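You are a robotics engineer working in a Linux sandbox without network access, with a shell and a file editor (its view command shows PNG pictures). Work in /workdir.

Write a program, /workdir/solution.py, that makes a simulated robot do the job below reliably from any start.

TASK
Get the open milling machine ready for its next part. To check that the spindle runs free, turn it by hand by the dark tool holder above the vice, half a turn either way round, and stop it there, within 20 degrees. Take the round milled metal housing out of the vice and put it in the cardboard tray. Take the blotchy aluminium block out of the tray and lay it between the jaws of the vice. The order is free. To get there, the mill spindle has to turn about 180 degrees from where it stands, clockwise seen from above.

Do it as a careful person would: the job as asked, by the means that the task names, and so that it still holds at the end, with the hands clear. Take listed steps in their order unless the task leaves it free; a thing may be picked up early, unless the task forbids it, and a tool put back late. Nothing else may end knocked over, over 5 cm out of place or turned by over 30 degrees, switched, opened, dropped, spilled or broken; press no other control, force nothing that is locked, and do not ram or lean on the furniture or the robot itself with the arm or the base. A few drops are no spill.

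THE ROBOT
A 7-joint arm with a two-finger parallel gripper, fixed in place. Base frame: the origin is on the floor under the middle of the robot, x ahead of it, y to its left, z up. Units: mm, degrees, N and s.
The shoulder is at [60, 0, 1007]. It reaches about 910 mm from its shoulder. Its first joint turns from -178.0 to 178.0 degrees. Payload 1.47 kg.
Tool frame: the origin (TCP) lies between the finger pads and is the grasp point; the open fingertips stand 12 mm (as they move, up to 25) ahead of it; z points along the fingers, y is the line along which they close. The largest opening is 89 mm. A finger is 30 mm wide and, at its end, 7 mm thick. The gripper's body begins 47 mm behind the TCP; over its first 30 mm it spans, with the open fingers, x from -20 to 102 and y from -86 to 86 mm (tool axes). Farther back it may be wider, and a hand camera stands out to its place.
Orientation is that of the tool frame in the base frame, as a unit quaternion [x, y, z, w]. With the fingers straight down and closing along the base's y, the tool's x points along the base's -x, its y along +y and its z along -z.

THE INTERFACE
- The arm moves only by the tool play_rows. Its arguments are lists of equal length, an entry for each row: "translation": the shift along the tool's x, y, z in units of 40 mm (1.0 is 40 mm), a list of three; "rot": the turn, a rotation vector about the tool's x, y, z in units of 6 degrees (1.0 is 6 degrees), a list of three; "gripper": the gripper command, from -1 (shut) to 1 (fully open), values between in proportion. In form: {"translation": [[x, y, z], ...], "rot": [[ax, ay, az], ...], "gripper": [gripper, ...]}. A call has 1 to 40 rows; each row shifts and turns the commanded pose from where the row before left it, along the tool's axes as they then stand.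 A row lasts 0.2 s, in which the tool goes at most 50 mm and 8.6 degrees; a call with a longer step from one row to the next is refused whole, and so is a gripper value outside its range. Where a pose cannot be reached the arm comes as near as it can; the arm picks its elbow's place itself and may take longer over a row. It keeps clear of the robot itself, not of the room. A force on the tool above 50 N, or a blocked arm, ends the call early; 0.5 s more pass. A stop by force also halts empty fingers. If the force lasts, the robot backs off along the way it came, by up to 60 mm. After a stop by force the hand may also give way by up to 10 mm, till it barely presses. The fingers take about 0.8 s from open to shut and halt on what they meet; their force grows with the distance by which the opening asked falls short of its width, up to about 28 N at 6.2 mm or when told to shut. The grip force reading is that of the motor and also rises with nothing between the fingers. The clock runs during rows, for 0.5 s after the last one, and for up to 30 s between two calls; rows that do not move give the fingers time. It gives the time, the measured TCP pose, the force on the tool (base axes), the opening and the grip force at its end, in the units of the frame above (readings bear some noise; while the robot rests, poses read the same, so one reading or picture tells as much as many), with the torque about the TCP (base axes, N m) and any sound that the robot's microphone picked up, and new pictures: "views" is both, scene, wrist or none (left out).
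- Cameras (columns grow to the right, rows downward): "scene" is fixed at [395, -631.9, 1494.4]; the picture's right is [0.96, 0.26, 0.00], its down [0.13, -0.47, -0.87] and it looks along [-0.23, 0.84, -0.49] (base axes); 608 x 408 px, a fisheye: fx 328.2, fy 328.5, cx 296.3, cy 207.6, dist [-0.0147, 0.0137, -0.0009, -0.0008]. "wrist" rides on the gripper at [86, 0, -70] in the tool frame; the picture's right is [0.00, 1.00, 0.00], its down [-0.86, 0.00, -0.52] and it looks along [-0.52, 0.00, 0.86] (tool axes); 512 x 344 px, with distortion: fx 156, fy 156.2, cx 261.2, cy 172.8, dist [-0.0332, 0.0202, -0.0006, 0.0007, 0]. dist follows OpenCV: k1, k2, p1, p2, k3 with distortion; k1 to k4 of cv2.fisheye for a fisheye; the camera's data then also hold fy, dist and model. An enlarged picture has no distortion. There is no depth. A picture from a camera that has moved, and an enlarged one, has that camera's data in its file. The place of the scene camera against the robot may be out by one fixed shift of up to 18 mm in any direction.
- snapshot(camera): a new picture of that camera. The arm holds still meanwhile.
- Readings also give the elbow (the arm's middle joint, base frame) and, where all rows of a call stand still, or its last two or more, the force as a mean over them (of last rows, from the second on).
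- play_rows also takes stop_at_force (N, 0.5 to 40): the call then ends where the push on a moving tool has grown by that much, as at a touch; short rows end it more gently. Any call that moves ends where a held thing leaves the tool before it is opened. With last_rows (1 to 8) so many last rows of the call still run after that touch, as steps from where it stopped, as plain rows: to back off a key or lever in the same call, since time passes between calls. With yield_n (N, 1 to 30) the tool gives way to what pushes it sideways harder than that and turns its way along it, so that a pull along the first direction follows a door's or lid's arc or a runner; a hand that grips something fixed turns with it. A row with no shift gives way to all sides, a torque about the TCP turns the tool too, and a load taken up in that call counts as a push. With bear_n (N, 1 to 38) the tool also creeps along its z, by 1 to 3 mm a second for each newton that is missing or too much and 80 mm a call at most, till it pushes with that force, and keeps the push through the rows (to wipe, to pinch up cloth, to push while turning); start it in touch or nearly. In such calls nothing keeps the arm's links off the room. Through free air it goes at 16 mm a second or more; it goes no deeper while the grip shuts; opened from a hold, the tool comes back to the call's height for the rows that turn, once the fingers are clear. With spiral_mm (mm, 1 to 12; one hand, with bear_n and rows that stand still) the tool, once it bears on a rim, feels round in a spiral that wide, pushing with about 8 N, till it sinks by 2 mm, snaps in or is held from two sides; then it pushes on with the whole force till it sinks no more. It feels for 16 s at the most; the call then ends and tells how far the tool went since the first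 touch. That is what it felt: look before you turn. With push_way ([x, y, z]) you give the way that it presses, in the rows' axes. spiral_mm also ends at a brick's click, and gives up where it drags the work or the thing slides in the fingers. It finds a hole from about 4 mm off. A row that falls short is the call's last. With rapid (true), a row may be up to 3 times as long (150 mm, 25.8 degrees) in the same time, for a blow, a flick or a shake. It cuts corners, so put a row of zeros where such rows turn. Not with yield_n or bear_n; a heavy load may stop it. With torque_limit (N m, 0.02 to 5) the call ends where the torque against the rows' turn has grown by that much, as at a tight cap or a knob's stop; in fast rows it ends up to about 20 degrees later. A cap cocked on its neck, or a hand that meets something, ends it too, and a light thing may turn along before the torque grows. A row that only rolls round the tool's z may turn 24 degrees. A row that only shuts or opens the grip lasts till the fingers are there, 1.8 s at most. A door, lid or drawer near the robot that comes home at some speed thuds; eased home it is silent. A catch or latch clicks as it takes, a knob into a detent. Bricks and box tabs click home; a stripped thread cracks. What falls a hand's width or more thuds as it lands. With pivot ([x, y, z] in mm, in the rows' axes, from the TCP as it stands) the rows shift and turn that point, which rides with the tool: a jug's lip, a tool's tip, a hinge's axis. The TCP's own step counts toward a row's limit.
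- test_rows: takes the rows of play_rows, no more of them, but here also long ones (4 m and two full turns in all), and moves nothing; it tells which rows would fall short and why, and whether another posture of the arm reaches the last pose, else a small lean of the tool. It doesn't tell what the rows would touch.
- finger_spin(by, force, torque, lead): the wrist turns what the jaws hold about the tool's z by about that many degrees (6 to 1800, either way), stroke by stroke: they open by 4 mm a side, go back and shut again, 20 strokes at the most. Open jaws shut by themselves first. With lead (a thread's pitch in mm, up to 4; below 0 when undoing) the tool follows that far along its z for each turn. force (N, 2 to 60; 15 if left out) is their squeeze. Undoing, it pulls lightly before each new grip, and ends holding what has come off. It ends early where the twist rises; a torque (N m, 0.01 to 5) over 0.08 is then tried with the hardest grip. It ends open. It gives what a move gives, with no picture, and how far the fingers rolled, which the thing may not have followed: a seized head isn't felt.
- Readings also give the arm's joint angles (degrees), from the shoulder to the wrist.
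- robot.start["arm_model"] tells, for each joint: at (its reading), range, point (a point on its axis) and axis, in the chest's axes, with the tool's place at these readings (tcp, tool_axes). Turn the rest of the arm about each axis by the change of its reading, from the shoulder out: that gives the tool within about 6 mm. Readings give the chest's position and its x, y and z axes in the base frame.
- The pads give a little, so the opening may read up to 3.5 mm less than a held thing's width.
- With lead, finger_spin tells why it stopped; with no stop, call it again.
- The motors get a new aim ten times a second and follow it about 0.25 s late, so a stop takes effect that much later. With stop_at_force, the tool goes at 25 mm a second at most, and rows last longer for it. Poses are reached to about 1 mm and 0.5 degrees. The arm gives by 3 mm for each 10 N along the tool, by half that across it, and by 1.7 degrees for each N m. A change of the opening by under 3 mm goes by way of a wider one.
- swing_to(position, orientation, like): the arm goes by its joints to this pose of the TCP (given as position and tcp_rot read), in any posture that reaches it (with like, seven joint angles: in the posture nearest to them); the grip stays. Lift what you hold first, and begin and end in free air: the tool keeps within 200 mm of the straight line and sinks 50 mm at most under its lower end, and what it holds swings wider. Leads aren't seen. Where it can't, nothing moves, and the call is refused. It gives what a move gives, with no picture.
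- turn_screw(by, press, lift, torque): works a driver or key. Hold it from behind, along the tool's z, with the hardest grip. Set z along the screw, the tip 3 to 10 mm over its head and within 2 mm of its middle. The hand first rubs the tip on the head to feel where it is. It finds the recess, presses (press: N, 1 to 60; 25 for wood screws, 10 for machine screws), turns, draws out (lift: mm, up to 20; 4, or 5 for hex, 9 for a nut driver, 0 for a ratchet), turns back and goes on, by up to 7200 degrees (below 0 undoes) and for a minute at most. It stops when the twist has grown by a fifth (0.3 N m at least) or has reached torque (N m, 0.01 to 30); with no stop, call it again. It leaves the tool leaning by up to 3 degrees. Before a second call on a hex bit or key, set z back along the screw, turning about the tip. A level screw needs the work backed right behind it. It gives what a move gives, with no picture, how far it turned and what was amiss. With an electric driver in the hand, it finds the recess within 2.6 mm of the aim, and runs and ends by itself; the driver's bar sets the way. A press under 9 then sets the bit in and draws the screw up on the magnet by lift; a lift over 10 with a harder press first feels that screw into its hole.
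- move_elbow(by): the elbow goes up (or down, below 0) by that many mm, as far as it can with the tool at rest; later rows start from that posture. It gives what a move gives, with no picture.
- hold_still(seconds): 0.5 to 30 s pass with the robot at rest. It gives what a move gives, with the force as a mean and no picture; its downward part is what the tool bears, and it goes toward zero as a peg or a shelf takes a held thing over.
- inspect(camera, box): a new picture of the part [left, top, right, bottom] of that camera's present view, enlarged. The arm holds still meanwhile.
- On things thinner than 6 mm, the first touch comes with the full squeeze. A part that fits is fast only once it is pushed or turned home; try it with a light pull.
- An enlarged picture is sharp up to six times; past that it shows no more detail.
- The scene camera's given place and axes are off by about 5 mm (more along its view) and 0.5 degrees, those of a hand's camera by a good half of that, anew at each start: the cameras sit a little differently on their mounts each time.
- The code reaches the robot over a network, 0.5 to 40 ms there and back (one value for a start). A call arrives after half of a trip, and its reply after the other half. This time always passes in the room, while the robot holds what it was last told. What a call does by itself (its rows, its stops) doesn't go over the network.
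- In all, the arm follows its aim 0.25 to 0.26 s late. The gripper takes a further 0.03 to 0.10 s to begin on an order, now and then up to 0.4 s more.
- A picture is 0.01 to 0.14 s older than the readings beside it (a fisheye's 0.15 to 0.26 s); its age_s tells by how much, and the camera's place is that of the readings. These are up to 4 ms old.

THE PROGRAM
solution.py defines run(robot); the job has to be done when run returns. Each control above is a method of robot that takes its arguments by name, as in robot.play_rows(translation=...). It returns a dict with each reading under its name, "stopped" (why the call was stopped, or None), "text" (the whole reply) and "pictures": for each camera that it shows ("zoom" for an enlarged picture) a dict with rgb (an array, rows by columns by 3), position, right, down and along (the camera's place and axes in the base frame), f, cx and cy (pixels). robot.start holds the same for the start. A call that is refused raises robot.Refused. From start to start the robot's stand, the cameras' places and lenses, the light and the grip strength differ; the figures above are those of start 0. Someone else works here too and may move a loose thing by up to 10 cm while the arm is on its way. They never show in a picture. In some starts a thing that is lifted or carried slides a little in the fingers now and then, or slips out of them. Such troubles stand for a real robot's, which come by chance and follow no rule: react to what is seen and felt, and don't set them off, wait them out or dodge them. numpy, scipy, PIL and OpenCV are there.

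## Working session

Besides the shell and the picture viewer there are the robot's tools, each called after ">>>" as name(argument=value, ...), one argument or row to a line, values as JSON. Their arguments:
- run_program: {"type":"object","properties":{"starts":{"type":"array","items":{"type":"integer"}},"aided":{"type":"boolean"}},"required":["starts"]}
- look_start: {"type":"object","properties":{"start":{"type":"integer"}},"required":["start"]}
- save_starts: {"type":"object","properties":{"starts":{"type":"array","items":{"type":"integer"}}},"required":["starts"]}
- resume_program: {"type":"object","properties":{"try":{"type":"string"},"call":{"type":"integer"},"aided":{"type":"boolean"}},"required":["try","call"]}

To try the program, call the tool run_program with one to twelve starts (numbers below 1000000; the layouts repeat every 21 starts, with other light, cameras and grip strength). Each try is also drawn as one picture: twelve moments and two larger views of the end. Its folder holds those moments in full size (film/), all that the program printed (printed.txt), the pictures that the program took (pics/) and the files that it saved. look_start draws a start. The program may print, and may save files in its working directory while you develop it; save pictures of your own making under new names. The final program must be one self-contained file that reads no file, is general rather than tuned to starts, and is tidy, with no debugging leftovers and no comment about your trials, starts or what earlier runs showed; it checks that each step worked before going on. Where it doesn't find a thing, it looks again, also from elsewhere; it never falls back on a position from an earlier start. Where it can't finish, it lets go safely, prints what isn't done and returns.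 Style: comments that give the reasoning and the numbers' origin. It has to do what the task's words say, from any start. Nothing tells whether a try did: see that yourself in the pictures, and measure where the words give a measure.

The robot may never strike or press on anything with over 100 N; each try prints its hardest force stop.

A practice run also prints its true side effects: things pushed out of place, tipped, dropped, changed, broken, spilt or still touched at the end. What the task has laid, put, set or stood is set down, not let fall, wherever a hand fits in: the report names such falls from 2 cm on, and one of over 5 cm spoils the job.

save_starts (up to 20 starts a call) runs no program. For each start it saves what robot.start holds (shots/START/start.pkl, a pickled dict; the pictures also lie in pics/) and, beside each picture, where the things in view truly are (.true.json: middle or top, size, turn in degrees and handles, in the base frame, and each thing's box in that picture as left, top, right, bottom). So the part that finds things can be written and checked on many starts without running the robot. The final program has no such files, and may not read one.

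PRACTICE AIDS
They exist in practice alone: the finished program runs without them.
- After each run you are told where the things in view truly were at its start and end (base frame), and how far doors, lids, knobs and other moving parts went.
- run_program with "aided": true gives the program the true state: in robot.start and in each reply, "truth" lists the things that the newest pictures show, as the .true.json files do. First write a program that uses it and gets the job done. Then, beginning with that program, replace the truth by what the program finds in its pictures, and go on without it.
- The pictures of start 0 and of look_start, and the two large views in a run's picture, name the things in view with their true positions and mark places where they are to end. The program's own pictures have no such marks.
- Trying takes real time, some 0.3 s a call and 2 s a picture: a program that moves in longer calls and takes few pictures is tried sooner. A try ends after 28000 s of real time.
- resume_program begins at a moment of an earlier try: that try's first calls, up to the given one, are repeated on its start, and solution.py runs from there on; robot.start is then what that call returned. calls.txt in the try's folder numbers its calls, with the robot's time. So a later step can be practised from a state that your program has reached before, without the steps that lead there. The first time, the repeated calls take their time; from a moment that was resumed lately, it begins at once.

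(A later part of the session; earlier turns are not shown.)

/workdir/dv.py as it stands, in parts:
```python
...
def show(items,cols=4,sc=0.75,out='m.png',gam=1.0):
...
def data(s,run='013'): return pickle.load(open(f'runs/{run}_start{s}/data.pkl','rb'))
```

```bash
cd /workdir && ls && cat src/a_head.py && cat src/b_vice.py
```

```text
build.sh
cell.py
core.py
dv.py
e1.py
e2.py
e3.py
e4.py
e5.py
e6.py
geo.py
kin.py
lib.py
m.png
m_scene0.png
m_scene1.png
m_wrist0.png
m_wrist1.png
mk.sh
mont.py
pics
runs
shots
solution.py
src
start0
summ.py
summ2.py
t1.py
t10.py
t2.py
t3.py
t4.py
t5.py
t6.py
t7.py
t8.py
t9.py
v1.py
"""Get the milling machine ready: turn the spindle, unload the vice, load it.

Everything is found with the hand camera.  Lengths are in mm and angles in
degrees, in the base frame unless said otherwise.  The sizes below describe the
things themselves and serve to recognise them; no place is assumed.
"""
from dataclasses import dataclass

import cv2
import numpy as np
from scipy import ndimage
from scipy.optimize import least_squares
from scipy.spatial.transform import Rotation

UP = np.array([0.0, 0.0, 1.0])

# The vice, in its own frame: origin on the bed midway between the jaws, first
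# axis from the fixed jaw to the moving one, second axis to the left.
JAW_GAP, JAW_WIDTH, JAW_HEIGHT = 70.0, 100.0, 10.0
FIXED_JAW_DEPTH, MOVING_JAW_DEPTH = 36.0, 42.0
SCREW_SPACING, SCREW_RADIUS = 60.0, 4.5     # two dark hex sockets in the fixed jaw
SCREW_SETBACK = (JAW_GAP + FIXED_JAW_DEPTH) / 2
WORK_HEIGHTS = (820.0, 1060.0)              # range in which a work surface is sought

BLOCK_SIZE = (64.0, 56.0, 19.0)
HOUSING_RADIUS, HOUSING_HEIGHT = 25.5, 17.0
TRAY_WALL = 50.0


class Trouble(Exception):
    """A step that cannot be completed."""


# ---------------------------------------------------------------- geometry

def heading(azimuth):
    """Level unit vector that points towards an azimuth."""
    a = np.radians(azimuth)
    return np.array([np.cos(a), np.sin(a), 0.0])


def azimuth_of(vector):
    return float(np.degrees(np.arctan2(vector[1], vector[0])))


def wrap(angle, period=360.0):
    return (angle + period / 2) % period - period / 2


def turn(rotation_vector):
    """Rotation matrix of a rotation vector in degrees."""
    return Rotation.from_rotvec(rotation_vector, degrees=True).as_matrix()


def turn_between(first, second):
    """Rotation vector (degrees, in the first frame's axes) from one frame to another."""
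    return Rotation.from_matrix(first.T @ second).as_rotvec(degrees=True)


def pointing(azimuth, lean):
    """Tool axes: fingers leaning from straight down towards an azimuth, camera on top."""
    c, s = np.cos(np.radians(lean)), np.sin(np.radians(lean))
    x, z = heading(azimuth) * c + UP * s, heading(azimuth) * s - UP * c
    return np.column_stack([x, np.cross(z, x), z])


@dataclass
class Frame:
    """A place with a set of axes."""
    origin: np.ndarray
    axes: np.ndarray

    @classmethod
    def level(cls, origin, azimuth):
        return cls(np.array(origin, float), turn(UP * azimuth))

    @property
    def azimuth(self):
        return azimuth_of(self.axes[:, 0])

    def at(self, *local):
        """Base coordinates of one point given as x, y, z or of an array of points."""
        local = np.asarray(local if len(local) == 3 else local[0], float)
        return self.origin + local @ self.axes.T

    def local(self, points):
        return (np.asarray(points, float) - self.origin) @ self.axes


# ---------------------------------------------------------------- pictures

class View:
    """A picture with its camera, corrected by the mount's error (shift, then turn)."""

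    def __init__(self, picture, mount_error=np.zeros(6)):
        self.picture = picture
        self.rgb = picture["rgb"]
        axes = np.column_stack([picture[name] for name in ("right", "down", "along")])
        self.position = np.asarray(picture["position"], float) + axes @ mount_error[:3]
        self.axes = axes @ turn(mount_error[3:])
        self.focal = np.array([picture["f"], picture.get("fy", picture["f"])])
        self.centre = np.array([picture["cx"], picture["cy"]])
        self.dist = np.asarray(picture.get("dist", np.zeros(5)), float)

    def project(self, points):
        """Pixels of points; those over 70 degrees off the axis land outside the picture."""
        local = (np.asarray(points, float) - self.position) @ self.axes
        seen = local[..., 2] > 0.34 * np.linalg.norm(local, axis=-1)
        x, y = (local[..., i] / np.where(seen, local[..., 2], np.inf) for i in (0, 1))
        k1, k2, p1, p2, k3 = self.dist
        r2 = x * x + y * y
        radial = 1 + r2 * (k1 + r2 * (k2 + r2 * k3))
        bent = np.stack([x * radial + 2 * p1 * x * y + p2 * (r2 + 2 * x * x),
                         y * radial + 2 * p2 * x * y + p1 * (r2 + 2 * y * y)], -1)
        return np.where(seen[..., None], bent * self.focal + self.centre, -1e4)

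    def ray(self, pixel):
        ideal = (np.asarray(pixel, float) - self.centre) / self.focal
        x, y = cv2.undistortPoints(ideal.reshape(1, 1, 2), np.eye(3), self.dist).ravel()
        way = self.axes @ [x, y, 1.0]
        return way / np.linalg.norm(way)

    def on_level(self, way, height):
        """Where a line of sight meets the level plane at a height."""
        return self.position + way * (height - self.position[2]) / way[2]

    def sample(self, points, image=None):
        """Values of an image (the picture by default) at a 2-D array of points; NaN outside."""
        image = np.asarray(self.rgb if image is None else image, np.float32)
        pixels = self.project(points).astype(np.float32)
        values = cv2.remap(image, pixels, None, cv2.INTER_LINEAR, borderMode=cv2.BORDER_REPLICATE)
        size = np.array(image.shape[1::-1])
        values[((pixels < 0) | (pixels > size - 1)).any(-1)] = np.nan
        return values

    def shade(self):
        """Log brightness, in which a contrast is the same in any light."""
        return np.log(self.rgb.mean(2, dtype=np.float32) + 12.0)


class Plan:
    """A square patch of a plane, on which pictures are rectified to true scale."""

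    def __init__(self, frame, half, step):
        self.frame, self.step = frame, step
        self.middle = int(half / step)
        ticks = np.arange(-self.middle, self.middle + 1) * step
        x, y = np.meshgrid(ticks, ticks)
        self.points = frame.at(np.stack([x, y, np.zeros_like(x)], -1))

    def place(self, column, row):
        return self.frame.at((column - self.middle) * self.step, (row - self.middle) * self.step, 0)


def shifted(image, dx, dy):
    """The image's values at an offset from each pixel."""
    move = np.float32([[1, 0, -dx], [0, 1, -dy]])
    return cv2.warpAffine(image, move, image.shape[::-1], borderMode=cv2.BORDER_REPLICATE)


def peaks(score, least, spacing, most):
    """Columns, rows and values of the best local maxima."""
    score = np.nan_to_num(score, nan=-np.inf)
    top = (score >= ndimage.maximum_filter(score, spacing)) & (score > least)
    found = sorted(zip(score[top], *np.nonzero(top)), reverse=True)[:most]
    return [(column, row, value) for value, row, column in found]


# ---------------------------------------------------------------- the vice

def blue_patches(view):
    """Places of blue-grey patches, the likeliest to be the vice's painted body first."""
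    rgb = cv2.GaussianBlur(view.rgb.astype(np.float32), (0, 0), 1.5) + 8.0
    blueness = np.log(rgb[..., 2] / rgb[..., 0])
    blueness -= np.median(blueness)          # most of the room is grey: cancels the colour cast
    labels, count = ndimage.label(blueness > 0.16)
    found = []
    for label in range(1, count + 1):
        rows, columns = np.nonzero(labels == label)
        way = view.ray((columns.mean(), rows.mean()))
        if len(rows) < 20 or way[2] > -0.25:
            continue
        place = view.on_level(way, np.mean(WORK_HEIGHTS))
        distance = np.linalg.norm(place - view.position)
        area = len(rows) * (distance / view.focal[0]) ** 2 * (way @ view.axes[:, 2]) ** 3
        # The body's front shows some 40 cm2 of a dull blue; hoses and screens are more vivid.
        oddness = abs(np.log(area / 4000.0)) + 4 * max(0.0, blueness[rows, columns].mean() - 0.35)
        if distance < 1100 and oddness < 2.5:
            found.append((oddness, place))
    return [place for _, place in sorted(found, key=lambda item: item[0])]


def dark_spots(view, plan):
    """Centres of socket-sized spots that are darker than all their surroundings."""
    shade = cv2.GaussianBlur(view.sample(plan.points, view.shade()), (0, 0), 1.0 / plan.step)
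    reach = 1.75 * SCREW_RADIUS / plan.step
    ring = np.min([shifted(shade, *(reach * heading(a)[:2])) for a in range(0, 360, 30)], 0)
    core = cv2.GaussianBlur(shade, (0, 0), 1.5 / plan.step)
    spots = []
    for column, row, _ in peaks(ring - core, 0.1, int(reach), 30):
        # The centroid of what is darker than halfway gives a fraction of a pixel.
        ys, xs = np.mgrid[-int(reach):int(reach) + 1, -int(reach):int(reach) + 1]
        patch = cv2.getRectSubPix(shade, xs.shape, (float(column), float(row)))
        depth = (ring[row, column] - patch) / (ring[row, column] - core[row, column])
        weight = np.clip(np.nan_to_num(2 * depth - 0.5), 0, 1) * (np.hypot(xs, ys) <= reach)
        if weight.sum() > 0:
            spots.append(plan.place(column + np.average(xs, weights=weight),
                                    row + np.average(ys, weights=weight)))
    return spots


def vice_from_screws(left, right):
    frame = Frame.level((left + right) / 2, azimuth_of(left - right) - 90)
    return Frame(frame.at(SCREW_SETBACK, 0, -JAW_HEIGHT), frame.axes)


def screws_of(vice):
    return vice.at([[-SCREW_SETBACK, side * SCREW_SPACING / 2, JAW_HEIGHT] for side in (1, -1)])


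def edge_profiles(view, shade, start, end, across, reach, step=0.5):
    """Slope of the shade (per mm) across a line: a row for each of 16 places along it."""
    offsets = np.arange(-reach - step, reach + 1.5 * step, step)
    along = np.linspace(start, end, 16)
    values = view.sample(along[:, None] + offsets[:, None] * across, shade)
    return offsets[1:-1], (values[:, 2:] - values[:, :-2]) / (2 * step)


def jaw_likeness(view, shade, vice):
    """How well the outlines of the jaws show where a supposed vice would have them (0 to 1)."""
    front, back, side = -JAW_GAP / 2 - FIXED_JAW_DEPTH, JAW_GAP / 2 + MOVING_JAW_DEPTH, JAW_WIDTH / 2
    lines = [((x, -side), (x, side), 0) for x in (front, -JAW_GAP / 2, JAW_GAP / 2)]
    lines += [((x0, y), (x1, y), 1) for y in (-side, side)
              for x0, x1 in ((front, -JAW_GAP / 2), (JAW_GAP / 2, back))]
    support = []
    for start, end, across in lines:
        _, slope = edge_profiles(view, shade, vice.at(*start, JAW_HEIGHT), vice.at(*end, JAW_HEIGHT),
                                 vice.axes[:, across], 3.0)
        support.append(np.abs(np.nan_to_num(slope).mean(0)).max())
    # The fixed jaw's top is smooth between and beside its sockets.
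    smooth = [edge_profiles(view, shade, vice.at(-SCREW_SETBACK - 12, y, JAW_HEIGHT),
                            vice.at(-SCREW_SETBACK + 2, y, JAW_HEIGHT), vice.axes[:, 1], reach)[1]
              for y, reach in ((0, 20.0), (42, 3.0), (-42, 3.0))]
    roughness = np.nan_to_num(np.abs(np.hstack(smooth)), nan=0.1).mean()
    return float(np.mean(np.clip(np.array(support) / (0.03 + 3 * roughness), 0, 1)))


def find_vice(view, near, half, height_range):
    """The vice and its two screws' pixels, sought within half a width of a point, or None.

    Rectified on any level plane, the screws show as two dark spots; their known
    spacing then gives the true height.  The fixed jaw faces the robot.
    """
    spots = dark_spots(view, Plan(Frame.level(near, 0), half, half / 250))
    shade, best, best_score = view.shade(), None, 0.62
    for i, first in enumerate(spots):
        for second in spots[:i]:
            scale = SCREW_SPACING / np.linalg.norm(first - second)
            left, right = (view.position + (spot - view.position) * scale for spot in (first, second))
            if not height_range[0] < left[2] < height_range[1]:
                continue
            if np.cross(right, left)[2] < 0:
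                left, right = right, left
            vice = vice_from_screws(left, right)
            score = jaw_likeness(view, shade, vice)
            if score > best_score:
                best, best_score = (vice, view.project([left, right])), score
    find_vice.score = best_score
    return best


def calibrate(sightings, vice):
    """Fit the vice's place and the camera mount's error to the screws as seen from several sides."""
    def unpack(x):
        return Frame.level(vice.origin + x[:3], vice.azimuth + x[3]), x[4:]

    def misfit(x):
        frame, error = unpack(x)
        screws, terms = screws_of(frame), []
        for picture, pixels in sightings:
            view = View(picture, error)
            mm_per_pixel = np.linalg.norm(screws[0] - view.position) / view.focal[0]
            terms.append((view.project(screws) - pixels).ravel() * mm_per_pixel / 0.3)
        # A sighting is good to 0.3 mm; the mount is said to be off by about 3 mm and 0.3 degrees.
        return np.concatenate(terms + [error[:3] / 3.0, error[3:] / 0.3])

    fit = least_squares(misfit, np.zeros(10), loss="soft_l1")
    return *unpack(fit.x), 0.3 * float(np.sqrt(np.mean(fit.fun[:-6] ** 2)))
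```

```bash
cd /workdir && cat lib.py && cat kin.py && cat e6.py && cat dv.py geo.py build.sh mk.sh mont.py
```

```text
import numpy as np, cv2, pickle
from scipy.spatial.transform import Rotation as Rot
def unit(v): v=np.asarray(v,float); return v/np.linalg.norm(v)
def pose(r): return np.array(r['position'],float), Rot.from_quat(r['tcp_rot']).as_matrix()
def rows_to(p,R,p1,R1,step=40.,turn=7.):
    rv=Rot.from_matrix(R.T@R1).as_rotvec()
    n=max(1,int(np.ceil(max(np.linalg.norm(p1-p)/step,np.degrees(np.linalg.norm(rv))/turn))))
    T=[];Q=[]
    for i in range(n):
        Ri=R@Rot.from_rotvec(rv*i/n).as_matrix()
        T.append((Ri.T@(p1-p)/n/40).tolist()); Q.append((np.degrees(rv)/n/6).tolist())
    return T,Q
class Arm:
    def __init__(s,robot):
        s.robot=robot; s.r=robot.start; s.g=1.0
    def go(s,p1,R1=None,step=40.,turn=7.,**k):
        p,R=pose(s.r)
        if R1 is None:R1=R
        T,Q=rows_to(p,R,np.array(p1,float),R1,step,turn)
        for i in range(0,len(T),40):
            s.r=s.robot.play_rows(translation=T[i:i+40],rot=Q[i:i+40],gripper=[s.g]*len(T[i:i+40]),**k)
            if s.r['stopped']: break
        p,R=pose(s.r)
        print('go',np.round(p1),'err',np.round(p-p1,1),round(np.degrees(Rot.from_matrix(R.T@R1).magnitude()),1),s.r['stopped'],s.r['joint angles'],s.r['elbow'],s.r['ft_force'])
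        return s.r
    def grip(s,g,n=5):
        s.g=g
        s.r=s.robot.play_rows(translation=[[0,0,0]]*n,rot=[[0,0,0]]*n,gripper=[g]*n)
        print('grip',g,s.r['grip_width'],s.r['finger_force'],s.r['ft_force'],s.r['wrist_torque'])
        return s.r
def frame(az,tilt,cam_up):
    "z leans tilt deg from straight down toward azimuth az"
    a,t=np.radians([az,tilt]); u=np.array([np.cos(a),np.sin(a),0]); Z=np.array([0,0,1.])
    z=u*np.sin(t)-Z*np.cos(t); x=u*np.cos(t)+Z*np.sin(t)
    if not cam_up: x=-x
    return np.c_[x,np.cross(z,x),z]
def project(c,P):
    P=np.atleast_2d(P)-np.array(c['position']); X=P@np.array([c['right'],c['down'],c['along']]).T
    K=np.array([[c['f'],0,c['cx']],[0,c.get('fy',c['f']),c['cy']],[0,0,1]])
    if c.get('model')=='fisheye': return cv2.fisheye.projectPoints(X[None],np.zeros(3),np.zeros(3),K,np.array(c['dist'],float))[0].reshape(-1,2)
    return cv2.projectPoints(X,np.zeros(3),np.zeros(3),K,np.array(c.get('dist',[0,0,0,0,0]),float))[0].reshape(-1,2)
def rays(c,uv):
    uv=np.array(uv,float).reshape(-1,1,2)
    K=np.array([[c['f'],0,c['cx']],[0,c.get('fy',c['f']),c['cy']],[0,0,1]])
    if c.get('model')=='fisheye': x=cv2.fisheye.undistortPoints(uv,K,np.array(c['dist'],float))
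    else: x=cv2.undistortPointsIter(uv,K,np.array(c.get('dist',[0,0,0,0,0]),float),None,None,(3,50,1e-9))
    x=np.c_[x.reshape(-1,2),np.ones(len(uv))]@np.array([c['right'],c['down'],c['along']])
    return x/np.linalg.norm(x,axis=1)[:,None]
class X(Arm):
    def __init__(s,robot,V=None,az=None):
        Arm.__init__(s,robot)
        if V is None:
            T={t['name']:t for t in robot.start['truth']}
            V=np.array(T['machine vice']['top']); az=T['machine vice']['yaw']+180
        s.az=az; s.M=Rot.from_rotvec([0,0,np.radians(az)]).as_matrix(); s.o=np.array([V[0],V[1],0])
    def W(s,*p): return s.o+s.M@np.array(p,float)
    def look(s,P,half,wide=True):
        c=s.robot.snapshot(camera='wrist')['pictures']['wrist']
        x,y=project(c,P)[0]; hw=min(255,half*c['f']/((P-c['position'])@c['along'])); hh=hw*2/3
        x=np.clip(x,hw,512-hw); y=np.clip(y,hh,344-hh)
        return s.robot.inspect(camera='wrist',box=[int(x-hw),int(y-hh),int(x+hw),int(y+hh)])
    def swing(s,p,R,like):
        t=s.r['time']
        s.r=s.robot.swing_to(position=list(p),orientation=list(Rot.from_matrix(R).as_quat()),like=like)
        print('swing',s.r['stopped'],s.r['position'],np.round(p),s.r['joint angles'],round(s.r['time']-t,1))
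from lib import *
class Kin:
    def __init__(s,start):
        m=start['arm_model']; C=np.array(start['chest axes']).T; o=np.array(start['chest position'])
        s.at=np.array(m['at']); s.lim=np.array(m['range']); s.pt=np.array(m['point'])@C.T+o; s.ax=np.array([unit(a) for a in m['axis']])@C.T
        s.tcp=C@np.array(m['tcp'])+o; s.R=C@np.array(m['tool_axes']).T
    def fk(s,q):
        R=np.eye(3);t=np.zeros(3);P=[];A=[]
        for i in range(7):
            p=R@s.pt[i]+t;a=R@s.ax[i];P.append(p);A.append(a)
            Ri=cv2.Rodrigues(a*np.radians(q[i]-s.at[i]))[0]; R=Ri@R; t=Ri@(t-p)+p
        return R@s.tcp+t,R@s.R,np.array(P),np.array(A)
    def ik(s,p1,R1,q):
        q=np.array(q,float)
        for _ in range(60):
            p,R,P,A=s.fk(q); e=np.r_[p1-p,200*cv2.Rodrigues(R1@R.T)[0].ravel()]
            if np.linalg.norm(e)<0.3: return q
            J=np.r_[np.cross(A,p-P).T,200*A.T]
            d=np.degrees(J.T@np.linalg.solve(J@J.T+100*np.eye(6),e)); d*=min(1,20/np.abs(d).max())
            q=np.clip(q+d,s.lim[:,0]+4,s.lim[:,1]-4)
        return None
Z=np.array([0,0,1.])
def tip(w): return 12+np.sqrt(55**2-(35.5-(89-w)/2)**2)-42
def run(robot):
    import builtins
    log=open('log.txt','w'); real=builtins.print
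    builtins.print=lambda *a,**k: real(*a,file=log,flush=True)
    D=[]
    try: job(robot,D)
    finally:
        pickle.dump(D,open('data.pkl','wb')); builtins.print=real
def job(robot,D):
    a=X(robot); W=a.W; az=a.az; k=Kin(robot.start)
    p,R=pose(a.r); c=robot.start['pictures']['wrist']; mp=R.T@(c['position']-p); mR=R.T@np.array([c['right'],c['down'],c['along']]).T
    last={}
    def keep(label,r,name):
        T={t['name']:t for t in r['truth']}
        D.append(dict(label=label,pic=r['pictures'][name],pose=pose(a.r),truth=T,width=a.r['grip_width'],keys=list(r)))
        for m in ('milled metal housing','tarnished aluminium block','cardboard tray','screen console'):
            if m in T:
                t=T[m]; s=(tuple(t['centre']),t['yaw'],t['tilt'])
                if last.get(m)!=s: print('   T',label,m[-7:],np.round(a.M.T@(t['centre']-a.o)),round(t['yaw']-az),t['tilt'],'in hand',np.round(pose(a.r)[1].T@(t['centre']-pose(a.r)[0])), 'w',a.r['grip_width'],'t',a.r['time'])
                last[m]=s
        return T
    def look(label,P,half):
        p,R=pose(a.r); A=R@mR; cam=dict(c,position=p+R@mp,right=A[:,0],down=A[:,1],along=A[:,2])
        x,y=project(cam,P)[0]; hw=min(255,half*c['f']/((P-cam['position'])@cam['along'])); hh=hw*2/3
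        x=np.clip(x,hw,512-hw); y=np.clip(y,hh,344-hh)
        return keep(label,robot.inspect(camera='wrist',box=[int(x-hw),int(y-hh),int(x+hw),int(y+hh)]),'zoom')
    def wide(label): return keep(label,robot.snapshot(camera='wrist'),'wrist')
    keep('start',robot.start,'wrist')
    look('far',W(40,30,940),230)
    S=W(0,0,1255); b=np.degrees(np.arctan2(S[1],S[0]-60)); u=frame(b,90,True)[:,2]
    p,R=S-u*130-Z*200,frame(b,30,True)
    a.swing(p,R,[float(x) for x in k.ik(p,R,[b,-20,0,140,0,0,0])])
    look('cal',W(-15,0,940),110)
    for (uu,vv,zz),h,t in (((-60,-40,1000),45,30),((-70,30,1000),-35,30),((-40,0,980),0,60),((-70,0,1000),0,22)):
        a.go(W(uu,vv,zz),frame(az+h,t,True)); look('cal',W(-20,0,940),100)
    a.g=47/44.5-1
    a.go(S-u*130-Z*200,frame(b,30,True)); a.r=robot.move_elbow(by=100)
    a.go(S-u*110-Z*110,frame(b,65,True))
    a.go(S-u*80-Z*40,frame(b,95,True)); look('holder',S,75)
    R=frame(b,110,True)
    a.go(S-R[:,2]*50,R); look('holder',S,75)
    a.go(S-R[:,2]*14,R,step=10,stop_at_force=10)
    def stroke(by):
        p,R=pose(a.r); n=int(np.ceil(abs(by)/4)); rv=R.T@[0,0,by/n/6]
        a.r=robot.play_rows(translation=[[0,0,0]]*n,rot=[list(rv)]*n,gripper=[a.g]*n,pivot=list(R.T@(S-p)))
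        print('stroke',a.r['stopped'],a.r['joint angles'],a.r['ft_force'])
    stroke(az+6-b); look('cutter',W(0,0,1224),33)
    for i in range(6):
        a.grip(-1); stroke(-30); a.grip(47/44.5-1); stroke(30); look('cutter',W(0,0,1224),33)
    stroke(b-az-6)
    a.go(S-R[:,2]*50,R); a.go(S-u*80-Z*40,frame(b,95,True)); a.go(S-u*110-Z*110,frame(b,65,True))
    a.g=1
    a.go(W(-40,0,1020),frame(az,30,True))
    t=look('housing',W(0,0,940),110)['milled metal housing']
    def seat(t): return np.array(t['centre'])-7*frame(t['yaw'],90,True)[:,2]
    c0=seat(t)
    R=frame(az,30,True); g=np.array([c0[0],c0[1],930+3+tip(51)*.866+7.5])-a.M@[3,0,0]
    a.g=70/44.5-1
    a.go(g+Z*35,R); look('housing near',c0,70); a.go(g,R,step=10,stop_at_force=8); a.grip(-1); look('housing gripped',c0,70)
    a.go(g+Z*50,R); look('housing held',c0+Z*50,70)
    def carry(back):
        path=[(W(-90,-130,1020),az-20),(W(-280,-300,1020),az-50),(W(-500,-400,1020),az-80),(W(-750,-400,1040),az-90)]
        if back: path=path[::-1][1:]+[(W(-3,0,1000),az)]
        for p,h in path:
            a.go(p,frame(h,30,True)); print('   w',a.r['grip_width'],a.r['finger_force']); wide('carry')
            if a.r['stopped']: print(a.r['text'])
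    carry(False)
    R=frame(az-90,21,True)
    a.go(W(-750,-560,920),R); look('housing over tray',W(-750,-560,900),90)
    a.go(W(-750,-560,880),R,step=10,stop_at_force=4); a.grip(70/44.5-1); a.go(W(-750,-530,960),frame(az-90,30,True)); look('housing in tray',W(-750,-560,870),110)
    a.g=1
    a.go(W(-750,-390,960),frame(az-90,30,True))
    T=look('block',W(-750,-420,880),200); t=T.get('tarnished aluminium block') or wide('block?')['tarnished aluminium block']
    c0=np.array(t['centre']); h=az-90+(t['yaw']-az+90)%180-90
    R=frame(h,30,True); g=np.array([c0[0],c0[1],863+2.5+tip(64)*.866+7.5])-R[:,2]*[1,1,0]*5
    a.g=82/44.5-1
    a.go(g+Z*35,R); look('block near',c0,80); a.go(g,R,step=10,stop_at_force=8); a.grip(-1); look('block gripped',c0,70)
    a.go(g+Z*90,R); look('block held',c0+Z*90,70)
    carry(True); look('block over vice',W(0,0,985),70)
    R=frame(az,30,True)
    a.go(W(-2.5,0,975),R); a.go(W(-2.5,0,950),R,step=10,stop_at_force=4); a.grip(82/44.5-1); a.go(W(-40,0,1010),R); look('block in vice',W(-10,0,945),100)
import sys,pickle,numpy as np
from PIL import Image,ImageDraw
def show(items,cols=4,sc=0.75,out='m.png',gam=1.0):
    ims=[]
    for t,a in items:
        a=np.asarray(a)
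        if a.dtype!=np.uint8: a=np.clip(a,0,255).astype('uint8')
        if gam!=1: a=(255*(a/255.)**gam).astype('uint8')
        i=Image.fromarray(a).convert('RGB'); i=i.resize((int(i.width*sc),int(i.height*sc)),Image.LANCZOS); ImageDraw.Draw(i).text((3,2),str(t),fill=(255,255,0)); ims.append(i)
    w=max(i.width for i in ims);h=max(i.height for i in ims)
    M=Image.new('RGB',(w*min(cols,len(ims)),h*((len(ims)+cols-1)//cols)))
    for k,i in enumerate(ims): M.paste(i,(k%cols*w,k//cols*h))
    M.save(out)
def data(s,run='013'): return pickle.load(open(f'runs/{run}_start{s}/data.pkl','rb'))
from lib import *
import json,glob
from PIL import Image,ImageDraw
def vice_of(s):
    for c in ('wrist','scene'):
        for t in json.load(open(f'shots/{s}/pics/000_{c}.true.json'))['things']:
            if t['name']=='machine vice': 
                a=np.radians(t['yaw']+180); return np.array([t['top'][0],t['top'][1],0.]),Rot.from_rotvec([0,0,a]).as_matrix()
def load(f,s=None):
    c=json.load(open(f[:-4]+'.json')); c['rgb']=np.array(Image.open(f).convert('RGB'))
    if s is not None:
        o,R=vice_of(s)
        c['position']=R.T@(np.array(c['position'])-o)
        for k in('right','down','along'): c[k]=R.T@np.array(c[k])
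    return c
def tri(obs):
    A=np.zeros((3,3));b=np.zeros(3);L=[]
    for c,uv in obs:
        d=rays(c,[uv])[0];M=np.eye(3)-np.outer(d,d);A+=M;b+=M@np.array(c['position']);L.append((M,np.array(c['position'])))
    P=np.linalg.solve(A,b); return np.round(P,1),[round(float(np.linalg.norm(M@(P-p))),1) for M,p in L]
def hit(c,uv,ax,val):
    d=rays(c,uv);p=np.array(c['position']); return p+d*((val-p[ax])/d[:,ax])[:,None]
def ortho(c,o,ex,ey,w,h):
    X,Y=np.meshgrid(np.arange(w),np.arange(h)); P=np.array(o,float)+X.reshape(-1,1)*np.array(ex,float)+Y.reshape(-1,1)*np.array(ey,float)
    uv=project(c,P); d=(P-c['position']); ok=(d@np.array(c['along']))/np.linalg.norm(d,axis=1)>0.35; uv[~ok]=-10
    return cv2.remap(c['rgb'],uv.reshape(h,w,2).astype('float32'),None,cv2.INTER_CUBIC)
def grid(f,out,sc=2,gam=0.7,step=50):
    im=Image.open(f).convert('RGB'); im=Image.fromarray((255*(np.array(im)/255.)**gam).astype('uint8')).resize((im.width*sc,im.height*sc),Image.LANCZOS)
    d=ImageDraw.Draw(im)
    for x in range(0,im.width//sc,step):
        for y in range(0,im.height//sc,step):
            d.ellipse([x*sc-1,y*sc-1,x*sc+2,y*sc+2],fill=(255,0,255))
            if x==0 or y==0: d.text((x*sc+3,y*sc),str(x+y),fill=(255,255,0))
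    im.save(out)
#!/bin/bash
cd /workdir; cat src/[a-y]_*.py > core.py
#!/bin/bash
(cat lib.py; tail -n +2 kin.py; cat $1) > solution.py
import sys
from PIL import Image,ImageDraw
import numpy as np
args=sys.argv[1:]; cols=3; gam=1.0; sc=1
while args[0].startswith('-'):
    a=args.pop(0)
    if a[1]=='c': cols=int(a[2:])
    if a[1]=='g': gam=float(a[2:])
    if a[1]=='s': sc=float(a[2:])
ims=[Image.open(f).convert('RGB') for f in args]
ims=[i.resize((int(i.width*sc),int(i.height*sc)),Image.LANCZOS) for i in ims]
w=max(i.width for i in ims);h=max(i.height for i in ims)
M=Image.new('RGB',(w*min(cols,len(ims)),h*((len(ims)+cols-1)//cols)))
for k,(f,i) in enumerate(zip(args,ims)):
    i=Image.fromarray((255*(np.array(i)/255.)**gam).astype('uint8'))
    ImageDraw.Draw(i).text((4,3),f.replace('runs/','').replace('pics/','')[-40:],fill=(255,255,0)); M.paste(i,(k%cols*w,k//cols*h))
M.save('m.png')
```

```bash
cd /workdir && cat v1.py cell.py && python3 -c "
from dv import *
D=data(3)
print([ (i,d['label']) for i,d in enumerate(D)])
show([(d['label'],d['pic']['rgb']) for d in D if d['label'] not in('cutter','cal','carry')],cols=4,sc=0.7)
print(D[0]['truth'])
"
```

```text
from core import *
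from dv import *
import geo,os,time
np.set_printoptions(precision=1,suppress=True,linewidth=200)
out=[]
for s in sorted(int(x) for x in os.listdir('shots')):
    d=pickle.load(open(f'shots/{s}/start.pkl','rb')); o,M=geo.vice_of(s)
    C=blue_patches(View(d['pictures']['wrist'])); L=[M.T@(c-o) for c in C]
    hit=[i for i,l in enumerate(L) if np.hypot(l[0]+80,l[1])<90]
    out.append((s,len(C),hit[:1]))
print([o for o in out if o[2]!=[0]],max(o[1] for o in out))
for s in (3,4,5,7,11,19,14,82):
    D=data(s); o,M=geo.vice_of(s); t=time.time()
    f=find_vice(View(D[1]['pic']),o+[30,-20,940],200,WORK_HEIGHTS)
    print(s,'far',f and M.T@(f[0].origin-o),f and round(f[0].azimuth,1),round(find_vice.score,2),round(time.time()-t,2),end=' | ')
    S=[]
    for d in D:
        if d['label']=='cal':
            f=find_vice(View(d['pic']),o+[0,0,940],110,(900,980)); print(round(find_vice.score,2),end=' ')
            if f: S.append((d['pic'],f[1])); v=f[0]
    v,e,r=calibrate(S,v); print('| cal',M.T@(v.origin-o),round(v.azimuth,2),e[:3],np.round(e[3:],2).tolist(),round(r,2))
from kin import *
BOX=dict(lwall=(-240,-190,250,1000,0,2100),panel=(-335,-230,330,620,1030,1550),rwall=(-240,-170,-1500,-455,0,2100),handle=(-300,-230,-550,-490,850,1400),
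 lintel=(-240,-170,-600,400,1725,2200),head=(-115,400,-120,120,1385,1680),nose=(-50,50,-50,50,1320,1385),holder=(-20,20,-20,20,1210,1320),
 table=(-240,400,-1000,1000,0,870),vice=(-75,150,-55,55,0,945),bench=(-1600,-240,-1200,-150,0,860),console=(-620,-320,-385,-165,0,945),cups=(-400,-240,290,560,0,880))
B=np.array(list(BOX.values()),float); LO=B[:,0::2]; HI=B[:,1::2]
def balls(k,q):
    p,R,P,A=k.fk(q); corner=P[4]-A[4]*342
    L=[]
    def seg(a,b,r,n): L.extend([np.r_[a+(b-a)*t,r] for t in np.linspace(0,1,n)])
    seg(P[1],P[2] if 0 else P[1]+A[2]*293,70,5); seg(P[3],P[3],100,1); seg(corner+A[4]*60,P[4]-A[4]*60,55,6); seg(P[4],P[4],80,1)
    seg(p-R[:,2]*250,p-R[:,2]*120,48,4)
    return np.array(L)
def clear(k,q,o,M):
    L=balls(k,q); C=(L[:,:3]-o)@M
    D=np.linalg.norm(np.maximum(0,np.maximum(LO[None]-C[:,None],C[:,None]-HI[None])),axis=2)-L[:,3:]
    i,j=np.unravel_index(D.argmin(),D.shape); return D[i,j],list(BOX)[j],i
[(0, 'start'), (1, 'far'), (2, 'cal'), (3, 'cal'), (4, 'cal'), (5, 'cal'), (6, 'cal'), (7, 'holder'), (8, 'holder'), (9, 'cutter'), (10, 'cutter'), (11, 'cutter'), (12, 'cutter'), (13, 'cutter'), (14, 'cutter'), (15, 'cutter'), (16, 'housing'), (17, 'housing near'), (18, 'housing gripped'), (19, 'housing held'), (20, 'carry'), (21, 'carry'), (22, 'carry'), (23, 'carry'), (24, 'housing over tray'), (25, 'housing in tray'), (26, 'block'), (27, 'block near'), (28, 'block gripped'), (29, 'block held'), (30, 'carry'), (31, 'carry'), (32, 'carry'), (33, 'carry'), (34, 'block over vice'), (35, 'block in vice')]
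{'mill spindle': {'name': 'mill spindle', 'centre': [431.0, 361.0, 1273.0], 'moves': 'turns', 'axis': [0.0, 0.0, -1.0], 'pivot': [431.0, 361.0, 1260.0], 'now': 0.0, 'shut_open': [0.0, 360.0]}, 'milled metal housing': {'name': 'milled metal housing', 'centre': [426.0, 356.0, 944.0], 'size': [67.0, 51.0, 17.0], 'yaw': -135.0, 'tilt': 9, 'foot_top_z': [930.0, 957.0]}, 'cardboard tray': {'name': 'cardboard tray', 'centre': [218.0, -491.0, 886.0], 'size': [206.0, 459.0, 52.0], 'yaw': -136.0, 'tilt': 0, 'foot_top_z': [860.0, 912.0]}, 'tarnished aluminium block': {'name': 'tarnished aluminium block', 'centre': [197.0, -469.0, 873.0], 'size': [64.0, 56.0, 19.0], 'yaw': -135.0, 'tilt': 0, 'foot_top_z': [863.0, 882.0]}, 'machine vice': {'name': 'machine vice', 'top': [431.0, 361.0, 930.0], 'size': [66.0, 96.0], 'yaw': -135.0}}
```

View /workdir/m.png

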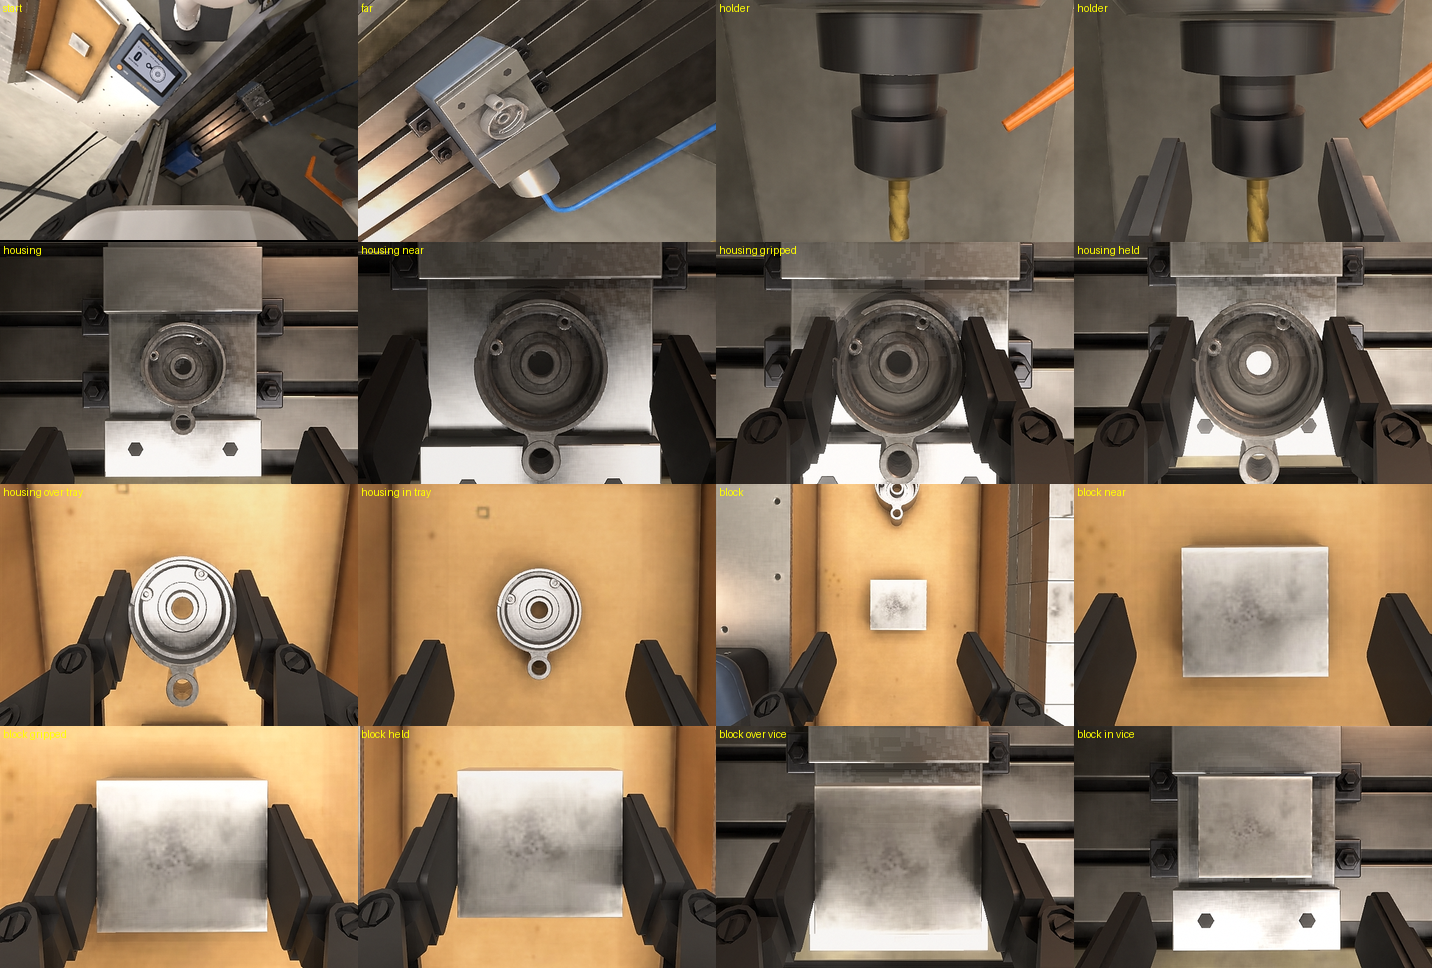

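```bash
cd /workdir && python3 -c "
from dv import *
it=[]
for s in (4,5,7,19,82):
    D=data(s)
    it+=[(str(s)+d['label'],d['pic']['rgb']) for d in D if d['label'] in('start','carry')][:5]
show(it,cols=5,sc=0.62)
"
```

```text
(no output)
```

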